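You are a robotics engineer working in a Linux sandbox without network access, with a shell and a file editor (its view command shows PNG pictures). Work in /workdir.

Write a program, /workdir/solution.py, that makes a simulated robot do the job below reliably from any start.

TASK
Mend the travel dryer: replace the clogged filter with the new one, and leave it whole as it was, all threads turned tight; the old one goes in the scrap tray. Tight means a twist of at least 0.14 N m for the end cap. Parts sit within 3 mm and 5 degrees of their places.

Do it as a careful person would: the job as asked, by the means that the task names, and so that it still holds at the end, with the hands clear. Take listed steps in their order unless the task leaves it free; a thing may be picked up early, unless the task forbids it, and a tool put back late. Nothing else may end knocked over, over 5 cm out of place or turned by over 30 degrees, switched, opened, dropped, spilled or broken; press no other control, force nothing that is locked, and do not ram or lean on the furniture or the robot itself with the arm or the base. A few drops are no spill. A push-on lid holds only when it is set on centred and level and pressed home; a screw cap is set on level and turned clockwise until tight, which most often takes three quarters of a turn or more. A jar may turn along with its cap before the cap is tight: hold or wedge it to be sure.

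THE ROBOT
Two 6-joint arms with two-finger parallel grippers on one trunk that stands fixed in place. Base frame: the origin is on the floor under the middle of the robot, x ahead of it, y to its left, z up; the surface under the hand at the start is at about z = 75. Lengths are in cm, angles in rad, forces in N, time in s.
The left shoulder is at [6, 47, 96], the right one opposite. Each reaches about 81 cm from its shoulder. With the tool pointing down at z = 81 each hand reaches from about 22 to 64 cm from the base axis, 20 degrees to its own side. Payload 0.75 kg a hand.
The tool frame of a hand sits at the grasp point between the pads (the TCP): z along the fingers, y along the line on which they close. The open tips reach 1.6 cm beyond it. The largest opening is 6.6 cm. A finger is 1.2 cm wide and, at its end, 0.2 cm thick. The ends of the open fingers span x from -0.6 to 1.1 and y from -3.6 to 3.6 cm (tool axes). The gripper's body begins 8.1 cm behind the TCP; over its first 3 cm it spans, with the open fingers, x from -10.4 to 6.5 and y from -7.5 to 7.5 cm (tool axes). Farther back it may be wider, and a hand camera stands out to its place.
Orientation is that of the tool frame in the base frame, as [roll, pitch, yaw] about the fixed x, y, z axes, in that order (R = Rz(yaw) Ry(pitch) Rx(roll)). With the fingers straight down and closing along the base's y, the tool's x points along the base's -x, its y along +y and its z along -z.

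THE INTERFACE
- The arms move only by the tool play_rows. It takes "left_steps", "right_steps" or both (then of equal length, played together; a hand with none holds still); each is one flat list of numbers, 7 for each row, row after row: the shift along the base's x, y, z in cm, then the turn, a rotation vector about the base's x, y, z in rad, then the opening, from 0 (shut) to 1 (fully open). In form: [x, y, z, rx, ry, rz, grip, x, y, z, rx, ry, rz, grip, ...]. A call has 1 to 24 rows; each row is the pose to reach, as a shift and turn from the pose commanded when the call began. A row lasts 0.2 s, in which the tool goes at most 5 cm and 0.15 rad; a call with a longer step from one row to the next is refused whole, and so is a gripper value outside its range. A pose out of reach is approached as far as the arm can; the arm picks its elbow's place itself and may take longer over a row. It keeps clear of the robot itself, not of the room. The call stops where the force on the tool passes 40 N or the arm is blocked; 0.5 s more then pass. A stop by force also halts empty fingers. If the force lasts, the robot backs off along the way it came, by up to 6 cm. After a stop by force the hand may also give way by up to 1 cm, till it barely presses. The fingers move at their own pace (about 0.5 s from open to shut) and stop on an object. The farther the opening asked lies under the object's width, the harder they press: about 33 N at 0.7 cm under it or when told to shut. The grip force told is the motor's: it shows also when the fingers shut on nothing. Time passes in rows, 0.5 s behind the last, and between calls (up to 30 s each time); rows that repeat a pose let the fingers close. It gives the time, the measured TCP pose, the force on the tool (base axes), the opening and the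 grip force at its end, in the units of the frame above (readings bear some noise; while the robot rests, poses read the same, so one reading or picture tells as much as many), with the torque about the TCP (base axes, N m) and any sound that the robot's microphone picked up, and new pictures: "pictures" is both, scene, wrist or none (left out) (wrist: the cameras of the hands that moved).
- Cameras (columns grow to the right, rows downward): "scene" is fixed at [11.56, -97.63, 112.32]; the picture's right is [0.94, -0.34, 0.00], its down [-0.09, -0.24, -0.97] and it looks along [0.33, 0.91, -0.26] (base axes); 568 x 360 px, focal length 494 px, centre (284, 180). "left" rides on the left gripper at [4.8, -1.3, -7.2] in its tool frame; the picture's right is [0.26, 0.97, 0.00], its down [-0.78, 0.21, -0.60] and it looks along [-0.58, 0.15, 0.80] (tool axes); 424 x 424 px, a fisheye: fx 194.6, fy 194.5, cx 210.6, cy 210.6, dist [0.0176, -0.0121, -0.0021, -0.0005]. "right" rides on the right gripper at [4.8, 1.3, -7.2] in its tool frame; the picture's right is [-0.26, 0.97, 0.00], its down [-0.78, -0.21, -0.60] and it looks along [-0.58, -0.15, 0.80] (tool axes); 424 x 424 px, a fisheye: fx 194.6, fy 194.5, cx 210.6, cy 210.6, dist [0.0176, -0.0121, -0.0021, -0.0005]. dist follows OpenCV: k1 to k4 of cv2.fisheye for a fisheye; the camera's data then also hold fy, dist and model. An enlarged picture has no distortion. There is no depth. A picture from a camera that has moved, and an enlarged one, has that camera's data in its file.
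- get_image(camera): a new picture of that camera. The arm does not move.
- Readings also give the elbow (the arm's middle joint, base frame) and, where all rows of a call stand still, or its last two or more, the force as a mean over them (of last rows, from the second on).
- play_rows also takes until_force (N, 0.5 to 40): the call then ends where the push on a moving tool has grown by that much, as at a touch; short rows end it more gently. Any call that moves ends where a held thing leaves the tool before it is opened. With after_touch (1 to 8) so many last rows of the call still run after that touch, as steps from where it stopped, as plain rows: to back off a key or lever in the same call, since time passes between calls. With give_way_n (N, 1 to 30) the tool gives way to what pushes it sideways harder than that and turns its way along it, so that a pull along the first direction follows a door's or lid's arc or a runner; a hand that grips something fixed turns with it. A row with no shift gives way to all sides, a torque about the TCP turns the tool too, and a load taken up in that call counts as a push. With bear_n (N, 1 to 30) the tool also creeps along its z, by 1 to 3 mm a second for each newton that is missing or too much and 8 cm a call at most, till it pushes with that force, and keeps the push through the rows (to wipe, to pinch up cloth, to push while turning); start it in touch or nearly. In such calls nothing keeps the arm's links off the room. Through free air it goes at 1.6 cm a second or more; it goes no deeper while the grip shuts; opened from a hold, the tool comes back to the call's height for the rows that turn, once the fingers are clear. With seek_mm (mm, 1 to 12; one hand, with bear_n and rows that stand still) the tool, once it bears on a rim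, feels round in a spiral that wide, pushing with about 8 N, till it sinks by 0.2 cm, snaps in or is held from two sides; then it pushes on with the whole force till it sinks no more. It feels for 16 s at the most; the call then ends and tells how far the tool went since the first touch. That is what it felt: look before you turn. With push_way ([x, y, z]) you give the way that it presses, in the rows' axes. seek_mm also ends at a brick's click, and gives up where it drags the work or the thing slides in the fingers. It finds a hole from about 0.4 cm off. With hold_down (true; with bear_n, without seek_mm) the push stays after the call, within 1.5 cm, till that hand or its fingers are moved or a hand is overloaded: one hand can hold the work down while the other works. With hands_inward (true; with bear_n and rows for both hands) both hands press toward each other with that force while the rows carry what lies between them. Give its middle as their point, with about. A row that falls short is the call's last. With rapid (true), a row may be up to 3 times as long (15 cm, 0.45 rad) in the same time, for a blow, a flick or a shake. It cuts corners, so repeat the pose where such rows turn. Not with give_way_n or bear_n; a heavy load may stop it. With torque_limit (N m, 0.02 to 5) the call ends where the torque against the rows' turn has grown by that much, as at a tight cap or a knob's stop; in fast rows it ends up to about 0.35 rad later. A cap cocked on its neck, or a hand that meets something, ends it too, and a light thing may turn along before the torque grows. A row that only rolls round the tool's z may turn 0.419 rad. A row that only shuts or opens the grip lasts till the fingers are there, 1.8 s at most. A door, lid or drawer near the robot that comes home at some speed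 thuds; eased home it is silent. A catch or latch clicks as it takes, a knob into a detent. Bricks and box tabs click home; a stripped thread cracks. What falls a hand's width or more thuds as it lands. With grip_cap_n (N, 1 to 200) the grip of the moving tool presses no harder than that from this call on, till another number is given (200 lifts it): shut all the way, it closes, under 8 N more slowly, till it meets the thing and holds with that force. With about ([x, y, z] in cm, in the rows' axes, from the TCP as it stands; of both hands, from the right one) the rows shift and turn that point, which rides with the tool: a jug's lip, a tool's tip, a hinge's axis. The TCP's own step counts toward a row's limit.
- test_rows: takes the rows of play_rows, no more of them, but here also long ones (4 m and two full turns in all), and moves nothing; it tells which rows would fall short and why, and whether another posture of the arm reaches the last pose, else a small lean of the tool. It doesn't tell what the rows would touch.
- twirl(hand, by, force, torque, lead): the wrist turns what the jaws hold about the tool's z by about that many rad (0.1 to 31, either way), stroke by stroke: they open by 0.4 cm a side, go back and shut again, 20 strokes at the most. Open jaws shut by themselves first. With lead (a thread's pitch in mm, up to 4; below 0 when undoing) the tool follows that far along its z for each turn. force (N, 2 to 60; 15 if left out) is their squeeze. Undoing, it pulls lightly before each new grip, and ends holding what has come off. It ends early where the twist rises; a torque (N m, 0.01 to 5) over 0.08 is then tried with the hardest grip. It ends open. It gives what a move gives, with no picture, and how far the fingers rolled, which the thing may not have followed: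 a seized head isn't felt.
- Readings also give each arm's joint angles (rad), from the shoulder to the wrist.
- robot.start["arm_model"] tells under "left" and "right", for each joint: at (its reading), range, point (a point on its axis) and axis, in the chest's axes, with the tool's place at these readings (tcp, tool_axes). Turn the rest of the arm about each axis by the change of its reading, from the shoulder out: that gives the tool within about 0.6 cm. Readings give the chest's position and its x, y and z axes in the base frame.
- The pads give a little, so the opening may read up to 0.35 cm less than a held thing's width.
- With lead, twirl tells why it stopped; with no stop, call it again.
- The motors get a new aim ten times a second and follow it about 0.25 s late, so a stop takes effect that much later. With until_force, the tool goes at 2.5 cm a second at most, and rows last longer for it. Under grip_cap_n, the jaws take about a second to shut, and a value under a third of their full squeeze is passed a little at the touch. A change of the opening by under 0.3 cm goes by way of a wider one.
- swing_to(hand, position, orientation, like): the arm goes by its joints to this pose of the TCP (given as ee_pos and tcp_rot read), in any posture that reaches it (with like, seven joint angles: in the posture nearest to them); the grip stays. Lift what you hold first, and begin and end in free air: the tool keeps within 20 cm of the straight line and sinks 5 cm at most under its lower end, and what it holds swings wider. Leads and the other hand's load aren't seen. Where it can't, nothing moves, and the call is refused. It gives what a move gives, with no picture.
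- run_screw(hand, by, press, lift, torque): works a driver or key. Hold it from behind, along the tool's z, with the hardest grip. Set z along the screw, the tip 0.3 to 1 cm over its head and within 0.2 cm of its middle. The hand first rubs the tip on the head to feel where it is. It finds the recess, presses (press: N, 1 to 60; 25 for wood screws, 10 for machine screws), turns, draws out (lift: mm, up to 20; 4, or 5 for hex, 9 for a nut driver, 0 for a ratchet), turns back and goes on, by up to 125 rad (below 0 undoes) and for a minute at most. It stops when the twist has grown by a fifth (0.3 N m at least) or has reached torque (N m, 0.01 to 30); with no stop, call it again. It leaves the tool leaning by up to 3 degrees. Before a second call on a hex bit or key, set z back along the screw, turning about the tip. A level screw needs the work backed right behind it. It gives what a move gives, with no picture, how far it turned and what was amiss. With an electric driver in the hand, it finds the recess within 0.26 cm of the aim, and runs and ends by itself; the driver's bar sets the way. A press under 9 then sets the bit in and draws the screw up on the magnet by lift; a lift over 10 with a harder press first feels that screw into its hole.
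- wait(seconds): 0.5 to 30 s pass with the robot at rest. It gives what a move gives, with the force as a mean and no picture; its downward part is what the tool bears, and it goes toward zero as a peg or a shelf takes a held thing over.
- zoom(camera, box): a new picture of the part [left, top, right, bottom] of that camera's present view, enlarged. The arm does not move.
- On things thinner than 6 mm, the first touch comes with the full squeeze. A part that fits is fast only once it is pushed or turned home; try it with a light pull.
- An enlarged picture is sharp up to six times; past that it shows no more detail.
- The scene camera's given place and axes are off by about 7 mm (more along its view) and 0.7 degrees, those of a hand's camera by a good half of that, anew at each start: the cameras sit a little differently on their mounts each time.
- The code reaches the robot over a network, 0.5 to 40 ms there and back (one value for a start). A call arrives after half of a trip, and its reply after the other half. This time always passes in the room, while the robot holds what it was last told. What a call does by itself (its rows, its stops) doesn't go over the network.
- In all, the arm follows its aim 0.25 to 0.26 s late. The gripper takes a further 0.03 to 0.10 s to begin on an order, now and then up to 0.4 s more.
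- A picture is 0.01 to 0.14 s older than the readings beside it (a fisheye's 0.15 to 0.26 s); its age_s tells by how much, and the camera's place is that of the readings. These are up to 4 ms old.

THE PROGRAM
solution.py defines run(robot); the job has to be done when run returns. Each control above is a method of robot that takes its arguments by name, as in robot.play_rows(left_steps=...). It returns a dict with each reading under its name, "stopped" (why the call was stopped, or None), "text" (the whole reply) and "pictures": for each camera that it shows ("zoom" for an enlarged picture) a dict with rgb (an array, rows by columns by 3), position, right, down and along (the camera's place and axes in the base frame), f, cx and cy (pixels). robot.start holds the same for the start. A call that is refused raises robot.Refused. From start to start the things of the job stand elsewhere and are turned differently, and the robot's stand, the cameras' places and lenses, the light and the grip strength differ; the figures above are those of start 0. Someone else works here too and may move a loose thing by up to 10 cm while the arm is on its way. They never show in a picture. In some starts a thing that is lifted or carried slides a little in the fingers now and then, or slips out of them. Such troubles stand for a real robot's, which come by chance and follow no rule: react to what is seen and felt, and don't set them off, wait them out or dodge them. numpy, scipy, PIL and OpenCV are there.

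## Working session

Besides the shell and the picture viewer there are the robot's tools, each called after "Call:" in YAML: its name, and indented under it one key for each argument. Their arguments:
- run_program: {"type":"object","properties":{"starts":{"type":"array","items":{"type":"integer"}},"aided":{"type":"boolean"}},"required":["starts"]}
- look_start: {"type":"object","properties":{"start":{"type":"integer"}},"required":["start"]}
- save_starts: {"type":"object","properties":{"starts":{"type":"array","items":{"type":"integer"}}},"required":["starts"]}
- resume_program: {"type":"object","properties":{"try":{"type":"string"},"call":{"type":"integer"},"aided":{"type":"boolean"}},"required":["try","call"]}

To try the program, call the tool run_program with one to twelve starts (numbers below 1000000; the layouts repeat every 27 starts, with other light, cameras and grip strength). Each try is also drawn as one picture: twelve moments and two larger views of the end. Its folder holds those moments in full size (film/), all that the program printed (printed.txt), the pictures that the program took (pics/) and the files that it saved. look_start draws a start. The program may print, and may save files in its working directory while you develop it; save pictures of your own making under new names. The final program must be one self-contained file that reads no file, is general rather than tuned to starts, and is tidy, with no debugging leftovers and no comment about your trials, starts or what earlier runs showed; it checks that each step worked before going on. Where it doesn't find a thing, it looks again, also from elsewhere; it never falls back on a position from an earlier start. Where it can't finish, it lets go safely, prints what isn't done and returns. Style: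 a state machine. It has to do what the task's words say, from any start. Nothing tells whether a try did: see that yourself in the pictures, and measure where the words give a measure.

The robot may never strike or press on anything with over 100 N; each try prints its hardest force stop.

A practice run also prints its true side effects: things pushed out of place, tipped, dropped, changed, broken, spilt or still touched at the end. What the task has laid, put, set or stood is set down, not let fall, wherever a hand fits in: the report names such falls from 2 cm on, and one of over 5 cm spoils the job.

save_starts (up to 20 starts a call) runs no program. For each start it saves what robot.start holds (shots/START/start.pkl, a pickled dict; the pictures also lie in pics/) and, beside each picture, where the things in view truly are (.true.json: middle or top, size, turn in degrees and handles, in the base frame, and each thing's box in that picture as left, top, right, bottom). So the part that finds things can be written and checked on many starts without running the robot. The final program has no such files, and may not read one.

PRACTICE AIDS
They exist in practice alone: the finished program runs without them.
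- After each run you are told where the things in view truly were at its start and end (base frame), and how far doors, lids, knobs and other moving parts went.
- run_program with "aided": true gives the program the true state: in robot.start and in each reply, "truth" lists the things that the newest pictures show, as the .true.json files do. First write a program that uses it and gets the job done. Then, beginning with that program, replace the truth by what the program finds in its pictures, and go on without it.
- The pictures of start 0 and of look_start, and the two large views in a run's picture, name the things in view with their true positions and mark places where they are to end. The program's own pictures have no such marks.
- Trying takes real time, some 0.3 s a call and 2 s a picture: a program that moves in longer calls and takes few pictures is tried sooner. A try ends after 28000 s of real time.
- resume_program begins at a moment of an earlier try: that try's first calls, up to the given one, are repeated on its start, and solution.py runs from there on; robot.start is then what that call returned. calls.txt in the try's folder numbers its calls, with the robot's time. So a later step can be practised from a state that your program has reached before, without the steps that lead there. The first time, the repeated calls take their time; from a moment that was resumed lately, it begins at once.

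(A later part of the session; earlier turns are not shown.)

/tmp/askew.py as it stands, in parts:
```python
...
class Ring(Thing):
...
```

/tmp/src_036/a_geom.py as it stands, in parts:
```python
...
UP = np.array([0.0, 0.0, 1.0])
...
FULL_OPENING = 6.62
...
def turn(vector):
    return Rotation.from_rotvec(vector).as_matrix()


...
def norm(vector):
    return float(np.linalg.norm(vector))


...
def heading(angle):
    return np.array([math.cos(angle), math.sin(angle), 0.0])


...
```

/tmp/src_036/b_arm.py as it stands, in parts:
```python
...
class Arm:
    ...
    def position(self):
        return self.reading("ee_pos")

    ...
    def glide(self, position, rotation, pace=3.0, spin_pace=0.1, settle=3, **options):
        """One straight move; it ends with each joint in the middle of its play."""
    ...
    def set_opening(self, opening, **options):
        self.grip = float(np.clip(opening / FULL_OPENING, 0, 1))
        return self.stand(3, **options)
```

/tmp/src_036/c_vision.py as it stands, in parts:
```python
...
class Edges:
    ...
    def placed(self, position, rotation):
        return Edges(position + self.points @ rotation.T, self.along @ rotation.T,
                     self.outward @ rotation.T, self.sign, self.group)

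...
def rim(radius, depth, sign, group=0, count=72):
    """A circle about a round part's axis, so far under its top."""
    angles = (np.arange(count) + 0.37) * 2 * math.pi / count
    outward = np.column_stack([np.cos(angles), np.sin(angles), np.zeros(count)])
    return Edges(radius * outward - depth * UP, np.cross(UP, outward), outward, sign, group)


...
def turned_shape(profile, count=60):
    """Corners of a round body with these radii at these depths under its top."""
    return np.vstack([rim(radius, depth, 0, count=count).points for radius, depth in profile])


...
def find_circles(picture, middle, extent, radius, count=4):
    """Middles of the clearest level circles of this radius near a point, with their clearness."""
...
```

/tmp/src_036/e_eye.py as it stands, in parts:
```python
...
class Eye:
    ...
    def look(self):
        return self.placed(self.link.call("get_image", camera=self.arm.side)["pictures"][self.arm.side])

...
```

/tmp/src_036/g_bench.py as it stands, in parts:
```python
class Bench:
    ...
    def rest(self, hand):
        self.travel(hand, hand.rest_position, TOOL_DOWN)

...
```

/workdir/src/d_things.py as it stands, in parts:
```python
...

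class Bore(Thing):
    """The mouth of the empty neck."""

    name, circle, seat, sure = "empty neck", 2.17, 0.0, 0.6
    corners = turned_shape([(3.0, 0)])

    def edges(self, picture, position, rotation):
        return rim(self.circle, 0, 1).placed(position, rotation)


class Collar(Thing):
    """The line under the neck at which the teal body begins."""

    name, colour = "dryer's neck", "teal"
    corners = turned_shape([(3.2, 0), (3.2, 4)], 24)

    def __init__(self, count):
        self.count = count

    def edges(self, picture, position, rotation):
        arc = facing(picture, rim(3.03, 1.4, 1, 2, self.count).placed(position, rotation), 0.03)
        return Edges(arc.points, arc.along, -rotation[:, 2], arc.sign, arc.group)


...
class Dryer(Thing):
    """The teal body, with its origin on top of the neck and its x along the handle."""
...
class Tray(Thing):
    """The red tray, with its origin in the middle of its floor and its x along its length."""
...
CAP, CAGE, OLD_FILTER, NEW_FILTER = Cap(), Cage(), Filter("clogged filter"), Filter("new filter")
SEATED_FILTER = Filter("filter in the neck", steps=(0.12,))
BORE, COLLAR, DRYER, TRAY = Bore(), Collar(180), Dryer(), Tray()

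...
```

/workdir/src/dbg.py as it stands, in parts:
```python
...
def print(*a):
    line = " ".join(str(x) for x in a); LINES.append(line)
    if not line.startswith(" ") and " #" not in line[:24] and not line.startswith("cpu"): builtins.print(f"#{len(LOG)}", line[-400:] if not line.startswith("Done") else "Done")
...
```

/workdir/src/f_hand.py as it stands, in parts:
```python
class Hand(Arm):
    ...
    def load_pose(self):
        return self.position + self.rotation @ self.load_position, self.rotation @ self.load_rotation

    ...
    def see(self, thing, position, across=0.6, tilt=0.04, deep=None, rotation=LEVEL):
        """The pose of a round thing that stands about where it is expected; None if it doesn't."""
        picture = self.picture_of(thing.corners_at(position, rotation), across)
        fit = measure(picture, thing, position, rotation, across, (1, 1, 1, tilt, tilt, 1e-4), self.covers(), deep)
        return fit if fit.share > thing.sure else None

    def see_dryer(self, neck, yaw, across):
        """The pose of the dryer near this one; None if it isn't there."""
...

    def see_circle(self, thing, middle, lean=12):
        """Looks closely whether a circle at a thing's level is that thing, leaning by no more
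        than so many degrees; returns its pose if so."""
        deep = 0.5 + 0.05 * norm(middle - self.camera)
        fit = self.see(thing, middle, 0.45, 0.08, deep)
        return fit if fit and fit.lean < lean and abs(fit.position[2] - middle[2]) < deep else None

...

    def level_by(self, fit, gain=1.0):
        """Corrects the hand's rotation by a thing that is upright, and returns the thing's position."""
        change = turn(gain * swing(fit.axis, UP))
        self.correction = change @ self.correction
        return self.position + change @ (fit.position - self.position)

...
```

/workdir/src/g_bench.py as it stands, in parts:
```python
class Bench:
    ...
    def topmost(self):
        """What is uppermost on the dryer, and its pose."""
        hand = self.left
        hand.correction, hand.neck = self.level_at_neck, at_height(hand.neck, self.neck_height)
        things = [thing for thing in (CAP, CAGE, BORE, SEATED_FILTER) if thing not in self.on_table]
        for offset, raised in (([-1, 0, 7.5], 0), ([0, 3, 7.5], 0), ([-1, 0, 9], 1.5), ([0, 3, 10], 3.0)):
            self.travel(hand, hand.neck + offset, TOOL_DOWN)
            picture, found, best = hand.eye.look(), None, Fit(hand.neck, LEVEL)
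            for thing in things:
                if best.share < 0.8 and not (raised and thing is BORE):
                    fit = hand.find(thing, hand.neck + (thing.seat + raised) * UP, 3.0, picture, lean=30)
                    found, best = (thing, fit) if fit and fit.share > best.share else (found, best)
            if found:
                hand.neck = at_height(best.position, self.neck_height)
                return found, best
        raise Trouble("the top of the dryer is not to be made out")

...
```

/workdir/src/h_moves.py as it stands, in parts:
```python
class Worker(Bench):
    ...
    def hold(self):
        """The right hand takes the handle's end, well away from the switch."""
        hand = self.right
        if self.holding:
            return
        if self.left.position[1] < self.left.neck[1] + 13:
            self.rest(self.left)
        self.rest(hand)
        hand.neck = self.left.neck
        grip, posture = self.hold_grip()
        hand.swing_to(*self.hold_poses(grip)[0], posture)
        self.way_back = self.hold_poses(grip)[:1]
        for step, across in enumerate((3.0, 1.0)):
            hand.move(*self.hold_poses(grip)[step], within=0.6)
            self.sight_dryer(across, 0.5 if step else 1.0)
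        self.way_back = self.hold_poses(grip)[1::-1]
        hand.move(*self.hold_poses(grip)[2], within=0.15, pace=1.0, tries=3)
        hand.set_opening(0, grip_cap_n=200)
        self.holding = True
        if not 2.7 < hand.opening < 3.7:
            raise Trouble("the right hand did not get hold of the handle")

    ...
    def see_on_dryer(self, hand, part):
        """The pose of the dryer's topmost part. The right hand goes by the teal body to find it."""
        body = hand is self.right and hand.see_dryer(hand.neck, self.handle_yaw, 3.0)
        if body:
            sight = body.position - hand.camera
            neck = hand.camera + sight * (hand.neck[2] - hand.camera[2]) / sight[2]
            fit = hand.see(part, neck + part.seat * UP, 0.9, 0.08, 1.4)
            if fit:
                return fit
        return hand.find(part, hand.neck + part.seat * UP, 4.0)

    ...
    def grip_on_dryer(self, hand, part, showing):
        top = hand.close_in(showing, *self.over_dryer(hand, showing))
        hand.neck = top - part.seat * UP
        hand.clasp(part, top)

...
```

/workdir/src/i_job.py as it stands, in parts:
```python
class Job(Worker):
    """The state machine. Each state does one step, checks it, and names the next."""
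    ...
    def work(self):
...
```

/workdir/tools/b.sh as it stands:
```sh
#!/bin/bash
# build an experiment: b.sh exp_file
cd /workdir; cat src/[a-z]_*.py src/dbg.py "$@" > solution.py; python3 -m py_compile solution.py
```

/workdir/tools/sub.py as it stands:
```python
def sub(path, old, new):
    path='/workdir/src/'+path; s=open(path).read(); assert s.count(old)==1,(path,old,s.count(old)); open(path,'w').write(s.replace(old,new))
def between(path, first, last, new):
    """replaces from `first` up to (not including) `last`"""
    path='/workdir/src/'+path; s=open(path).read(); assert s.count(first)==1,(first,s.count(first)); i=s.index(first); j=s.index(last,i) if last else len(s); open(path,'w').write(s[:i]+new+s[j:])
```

```bash
cd /workdir && cp -r src /tmp/src_041 && python3 - <<'E'
exec(open('tools/sub.py').read())
between('d_things.py','class Bore(Thing):','class Collar(Thing):','''class Ring(Thing):
    """A plain circle, with the sign of its edge."""

    seat, sure = 0.0, 0.6

    def __init__(self, name, circle, sign):
        self.name, self.circle, self.sign = name, circle, sign
        self.corners = turned_shape([(circle + 0.83, 0)])

    def edges(self, picture, position, rotation):
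        return rim(self.circle, 0, self.sign).placed(position, rotation)


''')
sub('d_things.py','BORE, COLLAR, DRYER, TRAY = Bore(), Collar(180), Dryer(), Tray()','BORE, COLLAR, DRYER, TRAY = Ring("empty neck", 2.17, 1), Collar(180), Dryer(), Tray()')
between('f_hand.py','    def see_circle(self','    def level_by(','''    def see_askew(self, thing, middle, deep):
        """The pose of a round thing that leans: its rim alone first tells which way."""
        ring = self.see(Ring("rim", thing.circle, 0), middle, 1.2, 0.15, deep)
        fit = ring and ring.lean > 6 and self.see(thing, ring.position, 0.3, 0.08, 0.6, ring.rotation)
        return fit if fit and fit.share > 0.75 else None

    def see_circle(self, thing, middle, askew=False):
        """Looks closely whether a circle at a thing's level is that thing, standing upright or,
        if that is allowed, askew; returns its pose if so."""
        deep = 0.5 + 0.05 * norm(middle - self.camera)
        fit = self.see(thing, middle, 0.45, 0.08, deep)
        if askew and not (fit and fit.share > 0.75):
            fit = self.see_askew(thing, middle, deep) or fit
        return fit if fit and fit.lean < (30 if askew else 12) and abs(fit.position[2] - middle[2]) < deep else None

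    def find(self, thing, position, extent, picture=None, askew=False):
        """The pose of a round thing within `extent` of a point; None if it isn't there."""
        for middle, clearness in find_circles(picture or self.eye.look(), position, extent, thing.circle, 3):
            fit = clearness > 0.25 and self.see_circle(thing, middle, askew)
            if fit:
                return fit
        return None

''')
sub('g_bench.py','3.0, picture, lean=30)','3.0, picture, thing is not BORE)')
sub('h_moves.py','enumerate((3.0, 1.0))','enumerate((5.5, 1.0))')
sub('h_moves.py','hand.see_dryer(hand.neck, self.handle_yaw, 3.0)','hand.see_dryer(hand.neck, self.handle_yaw, 4.5)')
E
grep -n "lean=" src/[a-z]_*.py; cat src/drops.py; cat tools/digest.py
```

```text
src/a_geom.py:62:def pointing(yaw, lean=0.0):


import fcntl
def _next_plan():
    with open("/workdir/plan.txt", "r+") as f:
        fcntl.flock(f, fcntl.LOCK_EX); lines = f.read().split("\n"); f.seek(0); f.truncate(); f.write("\n".join(lines[1:]))
    return eval(lines[0]) if lines[0] else None
DROP = dict(plan="unset", way=0.0, lined=0)
_clasp = Hand.clasp
def _clasped(self, *a, **k):
    DROP["way"] = 0.0; DROP["lined"] = 0; return _clasp(self, *a, **k)
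Hand.clasp = _clasped
_line = Job.line_up
def _lined(self, *a, **k):
    DROP["lined"] += 1; return _line(self, *a, **k)
Job.line_up = _lined
_init = Job.__init__
def _inited(self, robot):
    _init(self, robot); DROP["job"] = self; DROP["plan"] = _next_plan(); print("PLAN", DROP["plan"])
Job.__init__ = _inited
_play2 = Arm.play
def _dropping(self, rows, **o):
    plan = DROP["plan"]
    if plan and getattr(self, "load", None) and plan[0] in self.load.name and plan[1] == DROP["job"].emptied and not o:
        rows = [np.array(r, float) for r in rows]; last = np.zeros(3)
        for k, r in enumerate(rows):
            DROP["way"] += norm(r[:3] - last); last = r[:3]
            if (DROP["way"] > plan[2] > 0) or (plan[2] < 0 and DROP["lined"] == -plan[2]):
                DROP["plan"] = None; wide = min(1.0, (self.opening + 0.9) / FULL_OPENING)
                seq = rows[max(0, k - 14):k + 1] if k <= 14 else rows[:k + 1][-15:]
                seq = [(x, 0.0) for x in rows[:k + 1]][:16]; k = len(seq) - 1
                seq += [(rows[min(k + i, len(rows) - 1)], wide) for i in (1, 1, 1)]
                seq += [(seq[-1][0], 0.0)] * (24 - len(seq) if len(seq) > 17 else 7)
                flat = [float(v) for row, g in seq for v in (*row[:3], *(row[3:] @ self.correction), g)]
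                out = self.link.call("play_rows", **{self.side + "_steps": flat})
                print("DROPPED", self.load.name, self.position.round(1), self.opening, _said(out)[:200]); return out
    return _play2(self, rows, **o)
Arm.play = _dropping
Job.MOST_TROUBLES = 3
_stock = Job.take_stock
def take_stock(self):
    if DROP["plan"] is None and globals().get("SURVEY"):
        self.find_dryer(); self.travel(self.left, self.left.neck + [-1, 3, 11], TOOL_DOWN); self.left.eye.look(); return None
    return _stock(self)
Job.take_stock = take_stock
#!/usr/bin/env python3
"""digest.py run : margins of each try"""
import sys,glob,re,pickle,numpy as np
np.set_printoptions(precision=2,suppress=True,linewidth=200)
for f in sorted(glob.glob(f'/workdir/runs/{sys.argv[1]}_*/debug.txt')):
    L=open(f).read().split('\n'); d=pickle.load(open(f.replace('debug.txt','log.pkl'),'rb'))
    tw=[float(l.split(']')[0].split()[-1]) for l in L if 'twist' in l[:12]]
    offs=sum('    off' in l for l in L); takes=sum(l.startswith('take_cap') for l in L); holds=sum('swing_to' in l for l in L)//2
    low={}
    for l in L:
        m=re.match(r'  #(\d+) see (.*?):.*share=([\d.]+)',l)
        if m: low.setdefault(m[2],{}).setdefault(m[1],[]).append(float(m[3]))
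    low={k.split()[-1][:4]+k[0]:sorted(max(x) for x in v.values())[:2] for k,v in low.items()}
    loads=np.array([[float(x) for x in re.findall(r'-?\d+\.\d*',l)] for l in L if l.startswith('    load')])
    snd=[(n,l[:70]) for n,c,kw,r in d['log'] if c=='play_rows' for l in r['text'].split('\n') if 'sound' in l.lower() or 'microphone' in l.lower() or 'reach' in l]
    F=max(max(np.linalg.norm(r[s+'_force']) for s in('left','right')) for n,c,kw,r in d['log'])
    print(f.split('/')[-2],'twist',tw,'offs',offs,'takes',takes,'holds',holds,'Fmax',round(F),'loadfail',sum('load False' in l for l in L),L[-1],snd[:3])
    print('     ',' '.join(f'{k}={v}' for k,v in low.items()))
```

```bash
cd /workdir && tools/b.sh && echo ok
```

```text
ok
```

Call:
run_program:
  starts: [47731,564400]

```text
start 47731: the program ran to its end; ended at 521 s after 308 calls; force stops 0; side effects: none; picture: runs/042_start47731/film.png
truly, at the start (base frame, cm): cordless travel dryer middle [35.3, 6.5, 83.4], turned -104.0 degrees; new filter middle [40.2, 25.7, 76.5], turned 86.0 degrees; end cap middle [36.2, 10.3, 92.5], turned -104.0 degrees; scrap tray top [35.9, -14.0, 75.4], turned -66.0 degrees; scrap tray middle [35.9, -14.0, 76.4], turned -66.0 degrees; brush-cleaning rake middle [55.1, 13.0, 75.7], turned 10.0 degrees; old toothbrush middle [56.0, 6.5, 75.8], turned -10.0 degrees; sponge middle [55.0, 30.0, 76.6]
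truly, at the end (base frame, cm): cordless travel dryer middle [34.6, 7.1, 83.4], turned -102.0 degrees; end cap middle [35.4, 10.9, 92.5], turned 7.0 degrees; clogged filter middle [36.2, -14.1, 76.9], turned -154.0 degrees; scrap tray top [36.0, -13.9, 75.4], turned -66.0 degrees; scrap tray middle [36.0, -13.9, 76.4], turned -66.0 degrees; sponge middle [55.0, 30.0, 76.6]; hair dryer plug middle [57.8, 52.5, 79.1], turned -90.0 degrees; brush-cleaning rake middle [55.1, 13.0, 75.7], turned 10.0 degrees
truly, parts that move: spray bottle trigger turns from 0 (shut) to 20 (open) degrees: -0 at the start, -0 to -0 on the way, -0 at the end; centre table drawer slides from 0 (shut) to 344 (open) mm: 0 at the start, 0 to 0 on the way, 0 at the end; top left table drawer slides from 0 (shut) to 344 (open) mm: 0 at the start, 0 to 0 on the way, 0 at the end; top right table drawer slides from 0 (shut) to 344 (open) mm: 0 at the start, 0 to 0 on the way, 0 at the end; hair dryer switch slides from 0 (shut) to 24 (open) mm: -0 at the start, -0 to -0 on the way, -0 at the end
#308 Done

start 564400: the program ran to its end; ended at 552 s after 320 calls; force stops 0; side effects: none; picture: runs/042_start564400/film.png
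truly, at the start (base frame, cm): cordless travel dryer middle [36.4, 7.9, 83.4], turned -93.0 degrees; new filter middle [41.4, 24.6, 76.5], turned -98.0 degrees; end cap middle [36.6, 11.8, 92.5], turned -93.0 degrees; scrap tray top [41.1, -17.7, 75.4], turned -61.0 degrees; scrap tray middle [41.1, -17.7, 76.4], turned -61.0 degrees; sponge middle [55.0, 30.0, 76.6]; brush-cleaning rake middle [55.1, 13.0, 75.7], turned 10.0 degrees; old toothbrush middle [56.0, 6.5, 75.8], turned -10.0 degrees; lilac hairbrush middle [60.6, 21.0, 76.4], turned 3.0 degrees
truly, at the end (base frame, cm): cordless travel dryer middle [35.3, 8.3, 83.4], turned -92.0 degrees; end cap middle [35.4, 12.2, 92.5], turned 17.0 degrees; clogged filter middle [41.4, -17.6, 76.9], turned -74.0 degrees; scrap tray top [41.2, -17.7, 75.4], turned -61.0 degrees; scrap tray middle [41.2, -17.7, 76.4], turned -61.0 degrees; sponge middle [55.0, 30.0, 76.6]; brush-cleaning rake middle [55.1, 13.0, 75.7], turned 10.0 degrees; hair dryer plug middle [57.8, 52.5, 79.1], turned -90.0 degrees
truly, parts that move: spray bottle trigger turns from 0 (shut) to 20 (open) degrees: -0 at the start, -0 to -0 on the way, -0 at the end; hair dryer switch slides from 0 (shut) to 24 (open) mm: -0 at the start, -0 to -0 on the way, -0 at the end
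#163 Trouble: the new filter is not under the left hand
#320 Done
```

```bash
cd /workdir && sed -n 28,58p runs/041_start47731/debug.txt | cut -c1-210; echo ------; sed -n 28,56p runs/042_start47731/debug.txt | cut -c1-210; echo -----; grep -n -B12 -A14 "Trouble" runs/042_start564400/debug.txt | cut -c1-170
```

```text
  #37 see end cap: [35.55 10.01 94.31] d=[0.07 0.02 0.05] tilt=[-0.1  0. ] share=0.88 
  #39 see end cap: [35.5   9.99 94.28] d=[-0.05 -0.02 -0.04] tilt=[-0.  -0.1] share=0.88 
    #40 t=65 l {'grip_cap_n': 32} p=[35.47 10.07 93.78] F=[1.9, -2.5, 3.4] T=[0.14, 0.17, 0.05] w=5.79 gf=29.8 j6=-2.915 
take_cap #46 t=85
  #49 see end cap: [35.27 10.1  94.58] d=[-0.11 -0.01  0.07] tilt=[ 0.1 -0.3] share=0.90 
  #51 see end cap: [35.4  10.06 94.59] d=[ 0.12 -0.03  0.01] tilt=[-0.1 -0. ] share=0.90 
  #53 see end cap: [35.33 10.11 94.59] d=[-0.06  0.05 -0.  ] tilt=[ 0.  -0.2] share=0.90 
  #55 see end cap: [35.32 10.11 94.58] d=[-0.01  0.   -0.01] tilt=[-0.1 -0.1] share=0.90 
    #56 t=99 l {'grip_cap_n': 32} p=[35.47 10.02 94.13] F=[0.7, -1.5, 2.8] T=[0.2, 0.18, 0.03] w=5.7 gf=31.0 j6=-2.857 
take_cap #62 t=119
  #65 see end cap: [35.13 10.12 94.85] d=[-0.05 -0.04  0.01] tilt=[ 0.1 -0. ] share=0.90 
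  #67 see end cap: [35.25 10.16 94.88] d=[0.12 0.04 0.03] tilt=[-0.2 -0.1] share=0.90 
  #69 see end cap: [35.22 10.13 94.84] d=[-0.03 -0.03 -0.04] tilt=[-0.1  0. ] share=0.90 
    #70 t=132 l {'grip_cap_n': 32} p=[35.24 10.15 94.11] F=[-1.0, -0.9, 0.2] T=[0.03, 0.09, 0.05] w=5.81 gf=30.1 j6=-2.852 
    #71 t=134 l {'bear_n': 1, 'push_way': [0, 0, 1], 'torque_limit': 0.45} p=[35.1  10.01 94.27] F=[-2.9, 2.4, -2.2] T=[-0.4, 0.02, -0.06] w=5.81 gf=30.0 j6=-2.14 
    #72 t=136 l {'bear_n': 1, 'push_way': [0, 0, 1], 'torque_limit': 0.45} p=[35.01 10.17 94.57] F=[-4.4, 4.6, -2.5] T=[-0.12, -0.04, -0.08] w=5.81 gf=29.9 j6=-1.419 
    #73 t=139 l {'bear_n': 1, 'push_way': [0, 0, 1], 'torque_limit': 0.45} p=[35.41 10.31 94.92] F=[-3.7, 3.3, -3.4] T=[-0.11, -0.01, -0.06] w=5.81 gf=29.7 j6=-0.709 
lift_off #74 t=142 left mesh cage
  #76 see end cap: [35.63 10.2  99.17] d=[0.02 0.02 0.02] tilt=[-0.7 -1.7] share=0.90 
    load True [ 0.02  0.02 -0.75] [-0.1 -0.1] 5.81
park #77 t=146
  #81 see end cap: [33.83 29.94 83.17] d=[-0.    0.   -0.01] tilt=[-0.   1.1] share=0.90 
    load True [ 0.02  0.02 -0.74] [-0.  -0.1] 5.81
    #83 t=157 l {'bear_n': 4, 'push_way': [0, 0, -1]} p=[33.95 30.18 77.71] F=[-4.3, 2.6, 10.6] T=[0.27, 0.03, 0.09] w=5.81 gf=29.6 j6=-0.222 
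remove_cage #85 t=160
hold #85 t=160
  #89 see mesh cage: [35.78  9.51 92.84] d=[ 0.24  0.04 -0.65] tilt=[ 2.8 -1.3] share=0.33 
  #90 see mesh cage: [36.52  8.97 94.4 ] d=[-0.45  0.33  0.91] tilt=[-5.  -1.9] share=0.51 
  #91 see mesh cage: [33.48  9.35 93.69] d=[ 0.01 -0.03  0.19] tilt=[-0.4 -0.9] share=0.39 
  #94 see mesh cage: [36.39  9.49 92.24] d=[ 0.92  0.03 -1.26] tilt=[1.7 0.3] share=0.34 
  #95 see mesh cage: [36.62  9.   94.34] d=[-0.18  0.19  0.85] tilt=[-3.9 -1.8] share=0.42 
------
  #38 see end cap: [35.6  10.05 94.3 ] d=[0.03 0.02 0.01] tilt=[-0.1 -0. ] share=0.86 
    #39 t=62 l {'grip_cap_n': 32} p=[35.58 10.09 93.66] F=[-0.6, 1.0, 0.7] T=[-0.34, -0.01, -0.03] w=5.77 gf=30.0 j6=-2.92 
take_cap #45 t=81
  #48 see end cap: [35.41 10.14 94.56] d=[-0.06 -0.02  0.  ] tilt=[0.1 0.2] share=0.90 
  #50 see end cap: [35.49 10.17 94.57] d=[0.07 0.03 0.01] tilt=[-0.1 -0.1] share=0.90 
  #52 see end cap: [35.45 10.14 94.55] d=[-0.04 -0.03 -0.02] tilt=[-0.2 -0. ] share=0.90 
  #54 see end cap: [35.46 10.13 94.57] d=[ 0.01 -0.    0.02] tilt=[-0.1 -0.1] share=0.90 
    #55 t=95 l {'grip_cap_n': 32} p=[35.54 10.13 93.81] F=[-1.4, 2.1, -0.6] T=[-0.31, -0.16, 0.03] w=5.7 gf=29.8 j6=-2.85 
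take_cap #61 t=115
  #64 see end cap: [35.37 10.1  94.89] d=[ 0.03 -0.02  0.01] tilt=[ 0.3 -0.6] share=0.90 
  #66 see end cap: [35.38 10.15 94.89] d=[0.01 0.07 0.  ] tilt=[-0.  -0.4] share=0.89 
  #68 see end cap: [35.36 10.16 94.91] d=[-0.02  0.01  0.02] tilt=[ 0.  -0.4] share=0.88 
  #70 see end cap: [35.34 10.17 94.89] d=[-0.02  0.01 -0.02] tilt=[-0.  -0.3] share=0.90 
    #71 t=129 l {'grip_cap_n': 32} p=[35.39 10.13 94.34] F=[-1.8, 3.6, -1.1] T=[-0.2, -0.04, -0.03] w=5.77 gf=29.5 j6=-2.852 
    #72 t=132 l {'bear_n': 1, 'push_way': [0, 0, 1], 'torque_limit': 0.45} p=[35.18 10.04 94.55] F=[-8.0, 7.9, -7.0] T=[-0.4, -0.16, -0.06] w=5.77 gf=29.8 j6=-2.126 
    #73 t=134 l {'bear_n': 1, 'push_way': [0, 0, 1], 'torque_limit': 0.45} p=[35.35 10.18 94.66] F=[-3.3, 4.1, -1.6] T=[0.03, 0.1, -0.12] w=5.77 gf=30.0 j6=-1.408 
    #74 t=136 l {'bear_n': 1, 'push_way': [0, 0, 1], 'torque_limit': 0.45} p=[35.47 10.18 95.13] F=[-1.5, 1.7, -3.2] T=[0.03, 0.12, -0.11] w=5.77 gf=29.6 j6=-0.696 
lift_off #75 t=139 left mesh cage
  #77 see end cap: [35.74  9.84 99.27] d=[ 0.03 -0.02  0.02] tilt=[-0.2 -1.7] share=0.90 
    load True [-0.08  0.03 -0.57] [-0.2  0.3] 5.77
park #78 t=143
  #82 see end cap: [33.33 29.53 83.22] d=[-0.    0.   -0.01] tilt=[0.1 0.9] share=0.90 
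    load True [-0.08  0.03 -0.57] [-0.2  0.3] 5.77
    #85 t=156 l {'bear_n': 4, 'push_way': [0, 0, -1]} p=[33.96 29.34 77.91] F=[0.2, -1.1, 3.1] T=[0.07, 0.08, 0.01] w=5.77 gf=29.7 j6=-0.208 
remove_cage #87 t=160
hold #87 t=160
  #91 see mesh cage: [35.5  10.2  93.78] d=[ 0.14 -0.04  0.29] tilt=[-0.7 -0. ] share=0.84 
    lean left [ 5.2 -3.  -0. ] [35.43 10.2  93.78]
  #93 see mesh cage: [35.52 10.2  93.78] d=[0.09 0.   0.  ] tilt=[-0.3 -0.1] share=0.83 
-----
98-    lean right [-0.4 -1.2  0. ] [35.08 12.65 92.19]
99-  #150 see dryer: [35.18 12.34 92.24] d=[ 0.1  -0.31  0.05] tilt=[-0.3  0.6] share=0.74 yaw=-91 
100-  #150 see dryer: [35.15 12.02 92.36] d=[-0.67 -0.56  0.17] tilt=[-0.5 -1.6] share=0.49 yaw=-96 
101-  #150 see dryer: [35.17 12.15 92.31] d=[ 0.84 -0.46  0.12] tilt=[-0.3 -0.8] share=0.53 yaw=-82 
102-  #150 see dryer: [35.16 12.06 92.34] d=[-1.53 -0.29  0.15] tilt=[-0.4 -1.1] share=0.40 yaw=-106 
103-  #150 see dryer: [35.15 12.34 92.33] d=[ 1.7  -0.07  0.15] tilt=[-0.4 -1.8] share=0.45 yaw=-74 
104-    #153 t=270 r {'grip_cap_n': 200} p=[34.99  1.03 87.9 ] F=[-0.9, 0.0, 0.5] T=[-0.12, -0.14, -0.11] w=3.0 gf=32.9 j6=0.803 
105-topmost #153 t=270
106-  #156 see empty neck: [36.25 12.04 91.32] d=[ 0.17  0.12 -0.3 ] tilt=[0.5 0.1] share=0.93 
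107-  #161 see new filter: [41.52 24.58 77.81] d=[ 0.1   0.06 -0.19] tilt=[ 0.4 -0.1] share=0.78 
108-    lean left [0.3 0.1 0. ] [41.56 24.57 77.81]
109-  #163 see new filter: [41.98 24.79 78.25] d=[0.42 0.22 0.45] tilt=[ 0.6 -0.5] share=0.06 
110:Trouble: the new filter is not under the left hand
111-recover #163 t=282
112-release #166 t=289
113-    #170 t=298 r swing_to p=[ 29.86 -31.88 106.03] F=[-0.7, 1.4, -3.4] T=[0.02, -0.1, -0.14] w=6.57 gf=0.0 j6=0.559 
114-take_stock #172 t=302
115-find_dryer #172 t=302
116-  #175 see dryer: [36.3  12.26 92.72] d=[1.3  1.26 0.92] tilt=[ 0.  -0.5] share=0.61 yaw=-91 
117-  #175 see dryer: [36.47 11.82 90.97] d=[ 0.72  0.85 -0.83] tilt=[-2.2 -1.7] share=0.64 yaw=-92 
118-topmost #175 t=304
119-  #178 see empty neck: [36.24 12.   91.33] d=[ 0.14  0.09 -0.29] tilt=[0.4 0.1] share=0.96 
120-insert_new_filter #178 t=309
121-hold #178 t=309
122-    #180 t=316 r swing_to p=[35.48 -6.17 95.76] F=[1.5, 2.2, 1.8] T=[0.0, -0.1, -0.06] w=6.57 gf=0.0 j6=1.014 
123-  #182 see dryer: [35.16 12.74 92.29] d=[-1.08  0.73  0.67] tilt=[ 0.2 -1.1] share=0.89 yaw=-91 
124-  #182 see dryer: [35.16 12.72 92.28] d=[-1.83  0.79  0.65] tilt=[ 0.3 -0.7] share=0.90 yaw=-91 
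```

```bash
cd /workdir && cat > src/exp14.py <<'E'


_remove = Job.remove_cage
SKEWED = []
def remove_cage(self):
    if not SKEWED:
        SKEWED.append(1); hand = self.left
        self.grip_on_dryer(hand, CAGE, CAGE)
        top, rot = hand.load_pose(); way = (abs(self.link.robot.start["left_ee_pos"][0]) * 1000) % 6.283
        tip = turn(0.27 * heading(way)); goal = top + 0.85 * UP + 0.25 * np.cross(heading(way), UP)
        hand.glide(hand.position + 0.9 * UP, hand.rotation, pace=0.3)
        R = tip @ hand.rotation
        for _ in range(2): hand.glide(goal - R @ hand.load_position, R, pace=0.3, spin_pace=0.03)
        hand.load = None; hand.set_opening(FULL_OPENING)
        hand.glide(hand.position + 4 * tip[:, 2], hand.rotation, pace=0.8)
        print("SKEWED", round(math.degrees(way)))
        self.rest(hand)
    return _remove(self)
Job.remove_cage = remove_cage
_old = Job.remove_old_filter
def remove_old_filter(self):
    print("cage is off"); return None
Job.remove_old_filter = remove_old_filter
E
tools/b.sh src/exp14.py && echo ok
```

```text
ok
```

Call:
run_program:
  starts: [47731,3,5,11]

```text
start 47731: the program ran to its end; ended at 221 s after 127 calls; force stops 0; side effects: hd body is still touched; picture: runs/043_start47731/film.png
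truly, at the start (base frame, cm): cordless travel dryer middle [35.3, 6.5, 83.4], turned -104.0 degrees; new filter middle [40.2, 25.7, 76.5], turned 86.0 degrees; end cap middle [36.2, 10.3, 92.5], turned -104.0 degrees; scrap tray top [35.9, -14.0, 75.4], turned -66.0 degrees; scrap tray middle [35.9, -14.0, 76.4], turned -66.0 degrees; brush-cleaning rake middle [55.1, 13.0, 75.7], turned 10.0 degrees; old toothbrush middle [56.0, 6.5, 75.8], turned -10.0 degrees; sponge middle [55.0, 30.0, 76.6]
truly, at the end (base frame, cm): cordless travel dryer middle [35.0, 6.6, 83.4], turned -103.0 degrees; new filter middle [40.2, 25.7, 76.5], turned 86.0 degrees; mesh cage middle [40.6, 36.7, 75.9], turned -95.0 degrees; end cap middle [34.1, 30.0, 76.7], turned 6.0 degrees; clogged filter middle [35.8, 10.4, 91.9], turned -103.0 degrees; scrap tray top [35.9, -14.0, 75.4], turned -66.0 degrees; sponge middle [55.0, 30.0, 76.6]; top left table drawer middle [40.6, 33.6, 61.9], slid to 0.0 (shut 0.0, open 34.4); scrap tray middle [35.9, -14.0, 76.4], turned -66.0 degrees; hair dryer plug middle [57.8, 52.5, 79.1], turned -90.0 degrees; old toothbrush middle [56.0, 6.5, 75.8], turned -10.0 degrees; lilac hairbrush middle [60.6, 21.0, 76.4], turned 3.0 degrees; brush-cleaning rake middle [55.1, 13.0, 75.7], turned 10.0 degrees; centre table drawer middle [40.6, -10.5, 61.8], slid to 0.0 (shut 0.0, open 34.4); plastic cup middle [70.5, 30.0, 80.0], turned -90.0 degrees; spray bottle middle [74.0, 54.5, 88.5], turned 0.0 degrees
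truly, parts that move: spray bottle trigger turns from 0 (shut) to 20 (open) degrees: -0 at the start, -0 to -0 on the way, -0 at the end; centre table drawer slides from 0 (shut) to 344 (open) mm: 0 at the start, 0 to 0 on the way, 0 at the end; top left table drawer slides from 0 (shut) to 344 (open) mm: 0 at the start, 0 to 0 on the way, 0 at the end
#104 SKEWED 71
#127 cage is off
#127 Done

start 3: the program ran to its end; ended at 222 s after 119 calls; force stops 0; side effects: hd body is still touched; picture: runs/043_start3/film.png
truly, at the start (base frame, cm): cordless travel dryer middle [28.7, -2.5, 83.4], turned -131.0 degrees; new filter middle [37.1, 15.0, 76.5], turned 44.0 degrees; end cap middle [31.3, 0.4, 92.5], turned -131.0 degrees; scrap tray top [31.5, -26.4, 75.4], turned -114.0 degrees; scrap tray middle [31.5, -26.4, 76.4], turned -114.0 degrees; old toothbrush middle [51.0, -3.5, 75.8], turned -10.0 degrees; brush-cleaning rake middle [50.1, 3.0, 75.7], turned 10.0 degrees; sponge middle [50.0, 20.0, 76.6]; dryer leaflet middle [66.5, -28.5, 88.3], turned -90.0 degrees
truly, at the end (base frame, cm): cordless travel dryer middle [28.7, -2.5, 83.4], turned -130.0 degrees; new filter middle [37.1, 15.0, 76.5], turned 44.0 degrees; mesh cage middle [38.0, 23.8, 75.9], turned -101.0 degrees; end cap middle [28.9, 20.5, 76.7], turned -49.0 degrees; clogged filter middle [31.1, 0.5, 91.9], turned -127.0 degrees; sponge middle [50.0, 20.0, 76.6]; scrap tray middle [31.5, -26.4, 76.4], turned -114.0 degrees; lilac hairbrush middle [55.6, 11.0, 76.4], turned 3.0 degrees; hair dryer plug middle [52.8, 42.5, 79.1], turned -90.0 degrees; brush-cleaning rake middle [50.1, 3.0, 75.7], turned 10.0 degrees; plastic cup middle [65.5, 20.0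, 80.0], turned -90.0 degrees; old toothbrush middle [51.0, -3.5, 75.8], turned -10.0 degrees; spray bottle middle [69.0, 44.5, 88.5], turned 0.0 degrees; spray bottle trigger middle [65.3, 44.5, 97.5], turned to -0.0 degrees (shut 0.0, open 20.0); hair dryer middle [71.7, 31.2, 78.5], turned -90.0 degrees; hair dryer cord middle [52.7, 47.8, 50.6]
truly, parts that move: spray bottle trigger turns from 0 (shut) to 20 (open) degrees: -0 at the start, -0 to -0 on the way, -0 at the end
#94 SKEWED 71
#119 cage is off
#119 Done

start 5: the program ran to its end; ended at 213 s after 117 calls; force stops 0; side effects: hd body is still touched; picture: runs/043_start5/film.png
truly, at the start (base frame, cm): cordless travel dryer middle [32.9, 7.0, 83.4], turned -39.0 degrees; new filter middle [30.6, 21.7, 76.5], turned -97.0 degrees; end cap middle [29.9, 9.5, 92.5], turned -39.0 degrees; scrap tray top [30.5, -14.8, 75.4], turned -75.0 degrees; scrap tray middle [30.5, -14.8, 76.4], turned -75.0 degrees; old toothbrush middle [56.0, 6.5, 75.8], turned -10.0 degrees; brush-cleaning rake middle [55.1, 13.0, 75.7], turned 10.0 degrees
truly, at the end (base frame, cm): cordless travel dryer middle [32.8, 7.5, 83.5], turned -39.0 degrees; new filter middle [30.6, 21.7, 76.5], turned -97.0 degrees; mesh cage middle [39.6, 25.1, 75.9], turned -74.0 degrees; end cap middle [33.8, 33.2, 76.7], turned 126.0 degrees; clogged filter middle [29.6, 9.8, 92.0], turned -39.0 degrees; scrap tray top [30.5, -14.8, 75.4], turned -75.0 degrees; sponge middle [55.0, 30.0, 76.6]; brush-cleaning rake middle [55.1, 13.0, 75.7], turned 10.0 degrees; old toothbrush middle [56.0, 6.5, 75.8], turned -10.0 degrees; scrap tray middle [30.5, -14.8, 76.4], turned -75.0 degrees; lilac hairbrush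 middle [60.6, 21.0, 76.4], turned 3.0 degrees; plastic cup middle [70.5, 30.0, 80.0], turned -90.0 degrees; hair dryer plug middle [57.8, 52.5, 79.1], turned -90.0 degrees; dryer leaflet middle [71.5, -18.5, 88.3], turned -90.0 degrees
truly, parts that move: top left table drawer slides from 0 (shut) to 344 (open) mm: 0 at the start, 0 to 0 on the way, 0 at the end; centre table drawer slides from 0 (shut) to 344 (open) mm: 0 at the start, 0 to 0 on the way, 0 at the end
#98 SKEWED 356
#117 cage is off
#117 Done

start 11: the program ran to its end; ended at 220 s after 118 calls; force stops 0; side effects: hd body is still touched; picture: runs/043_start11/film.png
truly, at the start (base frame, cm): cordless travel dryer middle [25.3, 1.5, 83.4], turned -84.0 degrees; new filter middle [38.4, 3.2, 76.5], turned -167.0 degrees; end cap middle [24.9, 5.4, 92.5], turned -84.0 degrees; scrap tray top [27.0, -20.1, 75.4], turned -108.0 degrees; scrap tray middle [27.0, -20.1, 76.4], turned -108.0 degrees; sponge middle [50.0, 20.0, 76.6]; old toothbrush middle [51.0, -3.5, 75.8], turned -10.0 degrees; brush-cleaning rake middle [50.1, 3.0, 75.7], turned 10.0 degrees; lilac hairbrush middle [55.6, 11.0, 76.4], turned 3.0 degrees; dryer leaflet middle [66.5, -28.5, 88.3], turned -90.0 degrees; hair dryer plug middle [52.8, 42.5, 79.1], turned -90.0 degrees; plastic cup middle [65.5, 20.0, 80.0], turned -90.0 degrees
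truly, at the end (base frame, cm): cordless travel dryer middle [25.1, 1.7, 83.4], turned -83.0 degrees; new filter middle [38.4, 3.2, 76.5], turned -167.0 degrees; mesh cage middle [34.7, 16.0, 75.9], turned -123.0 degrees; end cap middle [28.8, 23.7, 76.7], turned 34.0 degrees; clogged filter middle [24.6, 5.5, 91.9], turned -80.0 degrees; scrap tray top [27.0, -20.1, 75.4], turned -108.0 degrees; sponge middle [50.0, 20.0, 76.6]; scrap tray middle [27.0, -20.1, 76.4], turned -108.0 degrees; brush-cleaning rake middle [50.1, 3.0, 75.7], turned 10.0 degrees; lilac hairbrush middle [55.6, 11.0, 76.4], turned 3.0 degrees; old toothbrush middle [51.0, -3.5, 75.8], turned -10.0 degrees; plastic cup middle [65.5, 20.0, 80.0], turned -90.0 degrees; hair dryer plug middle [52.8, 42.5, 79.1], turned -90.0 degrees
truly, parts that move: spray bottle trigger turns from 0 (shut) to 20 (open) degrees: -0 at the start, -0 to -0 on the way, -0 at the end
#99 SKEWED 89
#118 cage is off
#118 Done
```

```bash
cd /workdir && cat > src/exp15.py <<'E'


RESUME = ("041_start47731", "remove_cage")
def experiment(job, state):
    job.prepare = getattr(job, state); job.work()
E
tools/b.sh src/exp15.py && sed -n 84,87p runs/041_start47731/calls.txt | cut -c1-160
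```

```text
84 158.0 s play_rows
85 160.4 s play_rows
86 162.9 s play_rows
87 165.7 s play_rows
```

Call:
resume_program:
  try: "041_start47731"
  call: 85

```text
start 47731: the program ran to its end; ended at 581 s after 239 calls; force stops 0; side effects: none; picture: runs/044_start47731/film.png
truly, at the start (base frame, cm): cordless travel dryer middle [35.3, 6.5, 83.4], turned -104.0 degrees; new filter middle [40.2, 25.7, 76.5], turned 86.0 degrees; end cap middle [36.2, 10.3, 92.5], turned -104.0 degrees; scrap tray top [35.9, -14.0, 75.4], turned -66.0 degrees; scrap tray middle [35.9, -14.0, 76.4], turned -66.0 degrees; brush-cleaning rake middle [55.1, 13.0, 75.7], turned 10.0 degrees; old toothbrush middle [56.0, 6.5, 75.8], turned -10.0 degrees; sponge middle [55.0, 30.0, 76.6]
truly, at the end (base frame, cm): cordless travel dryer middle [34.5, 7.2, 83.4], turned -102.0 degrees; end cap middle [35.3, 11.1, 92.5], turned 11.0 degrees; clogged filter middle [36.2, -14.1, 76.9], turned -143.0 degrees; scrap tray top [36.0, -13.9, 75.4], turned -66.0 degrees; scrap tray middle [36.0, -13.9, 76.4], turned -66.0 degrees; sponge middle [55.0, 30.0, 76.6]; hair dryer plug middle [57.8, 52.5, 79.1], turned -90.0 degrees; brush-cleaning rake middle [55.1, 13.0, 75.7], turned 10.0 degrees
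truly, parts that move: centre table drawer slides from 0 (shut) to 344 (open) mm: 0 at the start, 0 to 0 on the way, 0 at the end; top left table drawer slides from 0 (shut) to 344 (open) mm: 0 at the start, 0 to 0 on the way, 0 at the end; spray bottle trigger turns from 0 (shut) to 20 (open) degrees: -0 at the start, -0 to -0 on the way, -0 at the end; top right table drawer slides from 0 (shut) to 344 (open) mm: 0 at the start, 0 to 0 on the way, 0 at the end; hair dryer switch slides from 0 (shut) to 24 (open) mm: -0 at the start, -0 to -0 on the way, -0 at the end
#138 Trouble: the end cap is not under the left hand
#239 Done
```

```bash
cd /workdir && sed -n 1,14p runs/044_start47731/debug.txt | cut -c1-170; grep -n -B8 -A3 "Trouble" runs/044_start47731/debug.txt | cut -c1-170
```

```text
remove_cage #0 t=160
hold #0 t=160
  #4 see mesh cage: [35.35 10.3  93.73] d=[ 0.14 -0.01  0.23] tilt=[-0.5 -0.1] share=0.89 
    lean left [ 5.2 -3.1 -0. ] [35.31 10.29 93.73]
  #6 see mesh cage: [35.4  10.28 93.81] d=[ 0.09 -0.01  0.08] tilt=[-0.5 -0.2] share=0.82 
  #8 see mesh cage: [35.43 10.31 93.8 ] d=[ 0.04  0.04 -0.02] tilt=[0.6 0.2] share=0.78 
  #10 see mesh cage: [35.44 10.29 93.85] d=[ 0.02 -0.02  0.05] tilt=[0.6 0. ] share=0.76 
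    #11 t=174 l {'grip_cap_n': 32} p=[35.44 10.24 94.11] F=[0.9, -1.1, 0.6] T=[0.03, 0.01, 0.0] w=4.69 gf=30.3 j6=0.768 
lift_off #11 t=174 left filter in the neck
  #13 see mesh cage: [35.48 10.18 97.04] d=[ 0.01  0.02 -0.04] tilt=[ 0.4 -0.3] share=0.89 
    load True [-0.01  0.02  0.3 ] [-0.3  0. ] 4.69
park #13 t=178
  #17 see mesh cage: [40.71 36.84 81.6 ] d=[-0.   -0.    0.01] tilt=[-0.8  0.6] share=0.81 
    load True [-0.01  0.02  0.29] [-0.2  0.1] 4.69
137-  #126 see dryer's neck: [35.24 10.38 91.95] d=[ 0.05  0.01 -0.  ] tilt=[-0. -0.] share=1.00 
138-    off [-0.08 -0.13  0.86] [0.  0.5] F [-0.1 -0.7  0.8]
139-    #127 t=369 l {'bear_n': 5, 'push_way': [0, 0, -1]} p=[35.25 10.21 94.14] F=[-1.6, 1.6, 5.9] T=[0.14, -0.11, 0.01] w=4.6 gf=28.3 j6=0.817 
140-  #130 see mesh cage: [35.29 10.2  93.82] d=[ 0.06 -0.17 -0.03] tilt=[-0.1 -0. ] share=0.78 
141-put_cap_back #130 t=372
142-  #136 see end cap: [34.18 30.2  78.33] d=[ 0.15  0.08 -0.12] tilt=[-2.4 -0.4] share=0.90 
143-    lean left [ 4.7 -0.3 -0.1] [33.91 30.15 78.32]
144-  #138 see end cap: [34.47 30.25 78.34] d=[0.56 0.1  0.02] tilt=[0.3 0. ] share=0.04 
145:Trouble: the end cap is not under the left hand
146-recover #138 t=383
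147-release #141 t=390
148-    #145 t=399 r swing_to p=[ 29.84 -31.94 105.91] F=[-1.2, 1.2, -4.4] T=[0.0, -0.1, -0.06] w=6.58 gf=0.0 j6=0.565 
```

```bash
cd /workdir && python3 - <<'E'
s=open('src/exp14.py').read()
a=s.index('        top, rot = hand.load_pose()'); b=s.index('        hand.load = None')
s=s[:a]+'''        top, rot = hand.load_pose(); way = (abs(self.link.robot.start["left_ee_pos"][0]) * 7777) % 6.283
        side = np.cross(heading(way), UP); tip = turn(0.26 * heading(way)); goal = top + 0.95 * UP + 1.3 * side
        hand.glide(hand.position + 2.6 * UP, hand.rotation, pace=0.3)
        R = tip @ hand.rotation
        for up in (1.8, 0.0): hand.glide(goal + up * UP - R @ hand.load_position, R, pace=0.3, spin_pace=0.04)
'''+s[b:]
open('src/exp14.py','w').write(s)
E
tools/b.sh src/exp14.py && echo ok
```

```text
ok
```

Call:
run_program:
  starts: [3,5,11]

```text
start 3: the program ran to its end; ended at 235 s after 140 calls; force stops 0; side effects: none; picture: runs/045_start3/film.png
truly, at the start (base frame, cm): cordless travel dryer middle [28.7, -2.5, 83.4], turned -131.0 degrees; new filter middle [37.1, 15.0, 76.5], turned 44.0 degrees; end cap middle [31.3, 0.4, 92.5], turned -131.0 degrees; scrap tray top [31.5, -26.4, 75.4], turned -114.0 degrees; scrap tray middle [31.5, -26.4, 76.4], turned -114.0 degrees; old toothbrush middle [51.0, -3.5, 75.8], turned -10.0 degrees; brush-cleaning rake middle [50.1, 3.0, 75.7], turned 10.0 degrees; sponge middle [50.0, 20.0, 76.6]; dryer leaflet middle [66.5, -28.5, 88.3], turned -90.0 degrees
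truly, at the end (base frame, cm): cordless travel dryer middle [28.6, -2.5, 83.4], turned -130.0 degrees; new filter middle [37.1, 15.0, 76.5], turned 44.0 degrees; mesh cage middle [32.9, 8.7, 75.9], turned -48.0 degrees; end cap middle [28.9, 20.3, 76.7], turned -40.0 degrees; clogged filter middle [31.2, 0.5, 91.9], turned -130.0 degrees; scrap tray top [31.5, -26.4, 75.4], turned -114.0 degrees; brush-cleaning rake middle [50.1, 3.0, 75.7], turned 10.0 degrees; old toothbrush middle [51.0, -3.5, 75.8], turned -10.0 degrees; scrap tray middle [31.5, -26.4, 76.4], turned -114.0 degrees; sponge middle [50.0, 20.0, 76.6]; lilac hairbrush middle [55.6, 11.0, 76.4], turned 3.0 degrees; dryer leaflet middle [66.5, -28.5, 88.3], turned -90.0 degrees; plastic cup middle [65.5, 20.0, 80.0], turned -90.0 degrees
truly, parts that move: spray bottle trigger turns from 0 (shut) to 20 (open) degrees: -0 at the start, -0 to -0 on the way, -0 at the end
#107 SKEWED 120
#121 Trouble: the mesh cage is not where it was
#140 cage is off
#140 Done

start 5: the program ran to its end; ended at 234 s after 138 calls; force stops 0; side effects: hd cage on the floor; picture: runs/045_start5/film.png
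truly, at the start (base frame, cm): cordless travel dryer middle [32.9, 7.0, 83.4], turned -39.0 degrees; new filter middle [30.6, 21.7, 76.5], turned -97.0 degrees; end cap middle [29.9, 9.5, 92.5], turned -39.0 degrees; scrap tray top [30.5, -14.8, 75.4], turned -75.0 degrees; scrap tray middle [30.5, -14.8, 76.4], turned -75.0 degrees; old toothbrush middle [56.0, 6.5, 75.8], turned -10.0 degrees; brush-cleaning rake middle [55.1, 13.0, 75.7], turned 10.0 degrees
truly, at the end (base frame, cm): cordless travel dryer middle [32.7, 7.7, 83.4], turned -37.0 degrees; new filter middle [30.6, 21.7, 76.5], turned -97.0 degrees; end cap middle [34.9, 32.6, 76.7], turned 118.0 degrees; clogged filter middle [29.6, 10.1, 91.9], turned -35.0 degrees; scrap tray top [30.5, -14.8, 75.4], turned -75.0 degrees; scrap tray middle [30.5, -14.8, 76.4], turned -75.0 degrees; brush-cleaning rake middle [55.1, 13.0, 75.7], turned 10.0 degrees; old toothbrush middle [56.0, 6.5, 75.8], turned -10.0 degrees; sponge middle [55.0, 30.0, 76.6]; lilac hairbrush middle [60.6, 21.0, 76.4], turned 3.0 degrees; centre table drawer middle [40.6, -10.5, 61.8], slid to 0.0 (shut 0.0, open 34.4)
truly, parts that move: top left table drawer slides from 0 (shut) to 344 (open) mm: 0 at the start, 0 to 0 on the way, 0 at the end; centre table drawer slides from 0 (shut) to 344 (open) mm: 0 at the start, 0 to 0 on the way, 0 at the end
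#98 SKEWED 219
#114 Trouble: the mesh cage is not where it was
#138 cage is off
#138 Done

start 11: the program ran to its end; ended at 246 s after 142 calls; force stops 0; side effects: none; picture: runs/045_start11/film.png
truly, at the start (base frame, cm): cordless travel dryer middle [25.3, 1.5, 83.4], turned -84.0 degrees; new filter middle [38.4, 3.2, 76.5], turned -167.0 degrees; end cap middle [24.9, 5.4, 92.5], turned -84.0 degrees; scrap tray top [27.0, -20.1, 75.4], turned -108.0 degrees; scrap tray middle [27.0, -20.1, 76.4], turned -108.0 degrees; sponge middle [50.0, 20.0, 76.6]; old toothbrush middle [51.0, -3.5, 75.8], turned -10.0 degrees; brush-cleaning rake middle [50.1, 3.0, 75.7], turned 10.0 degrees; lilac hairbrush middle [55.6, 11.0, 76.4], turned 3.0 degrees; dryer leaflet middle [66.5, -28.5, 88.3], turned -90.0 degrees; hair dryer plug middle [52.8, 42.5, 79.1], turned -90.0 degrees; plastic cup middle [65.5, 20.0, 80.0], turned -90.0 degrees
truly, at the end (base frame, cm): cordless travel dryer middle [25.3, 1.7, 83.4], turned -82.0 degrees; new filter middle [38.4, 3.2, 76.5], turned -167.0 degrees; mesh cage middle [33.3, -1.8, 75.9], turned 173.0 degrees; end cap middle [29.2, 24.0, 76.7], turned 34.0 degrees; clogged filter middle [24.8, 5.5, 91.9], turned -82.0 degrees; scrap tray top [27.0, -20.1, 75.4], turned -108.0 degrees; scrap tray middle [27.0, -20.1, 76.4], turned -108.0 degrees; brush-cleaning rake middle [50.1, 3.0, 75.7], turned 10.0 degrees; old toothbrush middle [51.0, -3.5, 75.8], turned -10.0 degrees; sponge middle [50.0, 20.0, 76.6]; lilac hairbrush middle [55.6, 11.0, 76.4], turned 3.0 degrees; dryer leaflet middle [66.5, -28.5, 88.3], turned -90.0 degrees
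truly, parts that move: spray bottle trigger turns from 0 (shut) to 20 (open) degrees: -0 at the start, -0 to -0 on the way, -0 at the end
#103 SKEWED 332
#119 Trouble: the mesh cage is not where it was
#142 cage is off
#142 Done
```

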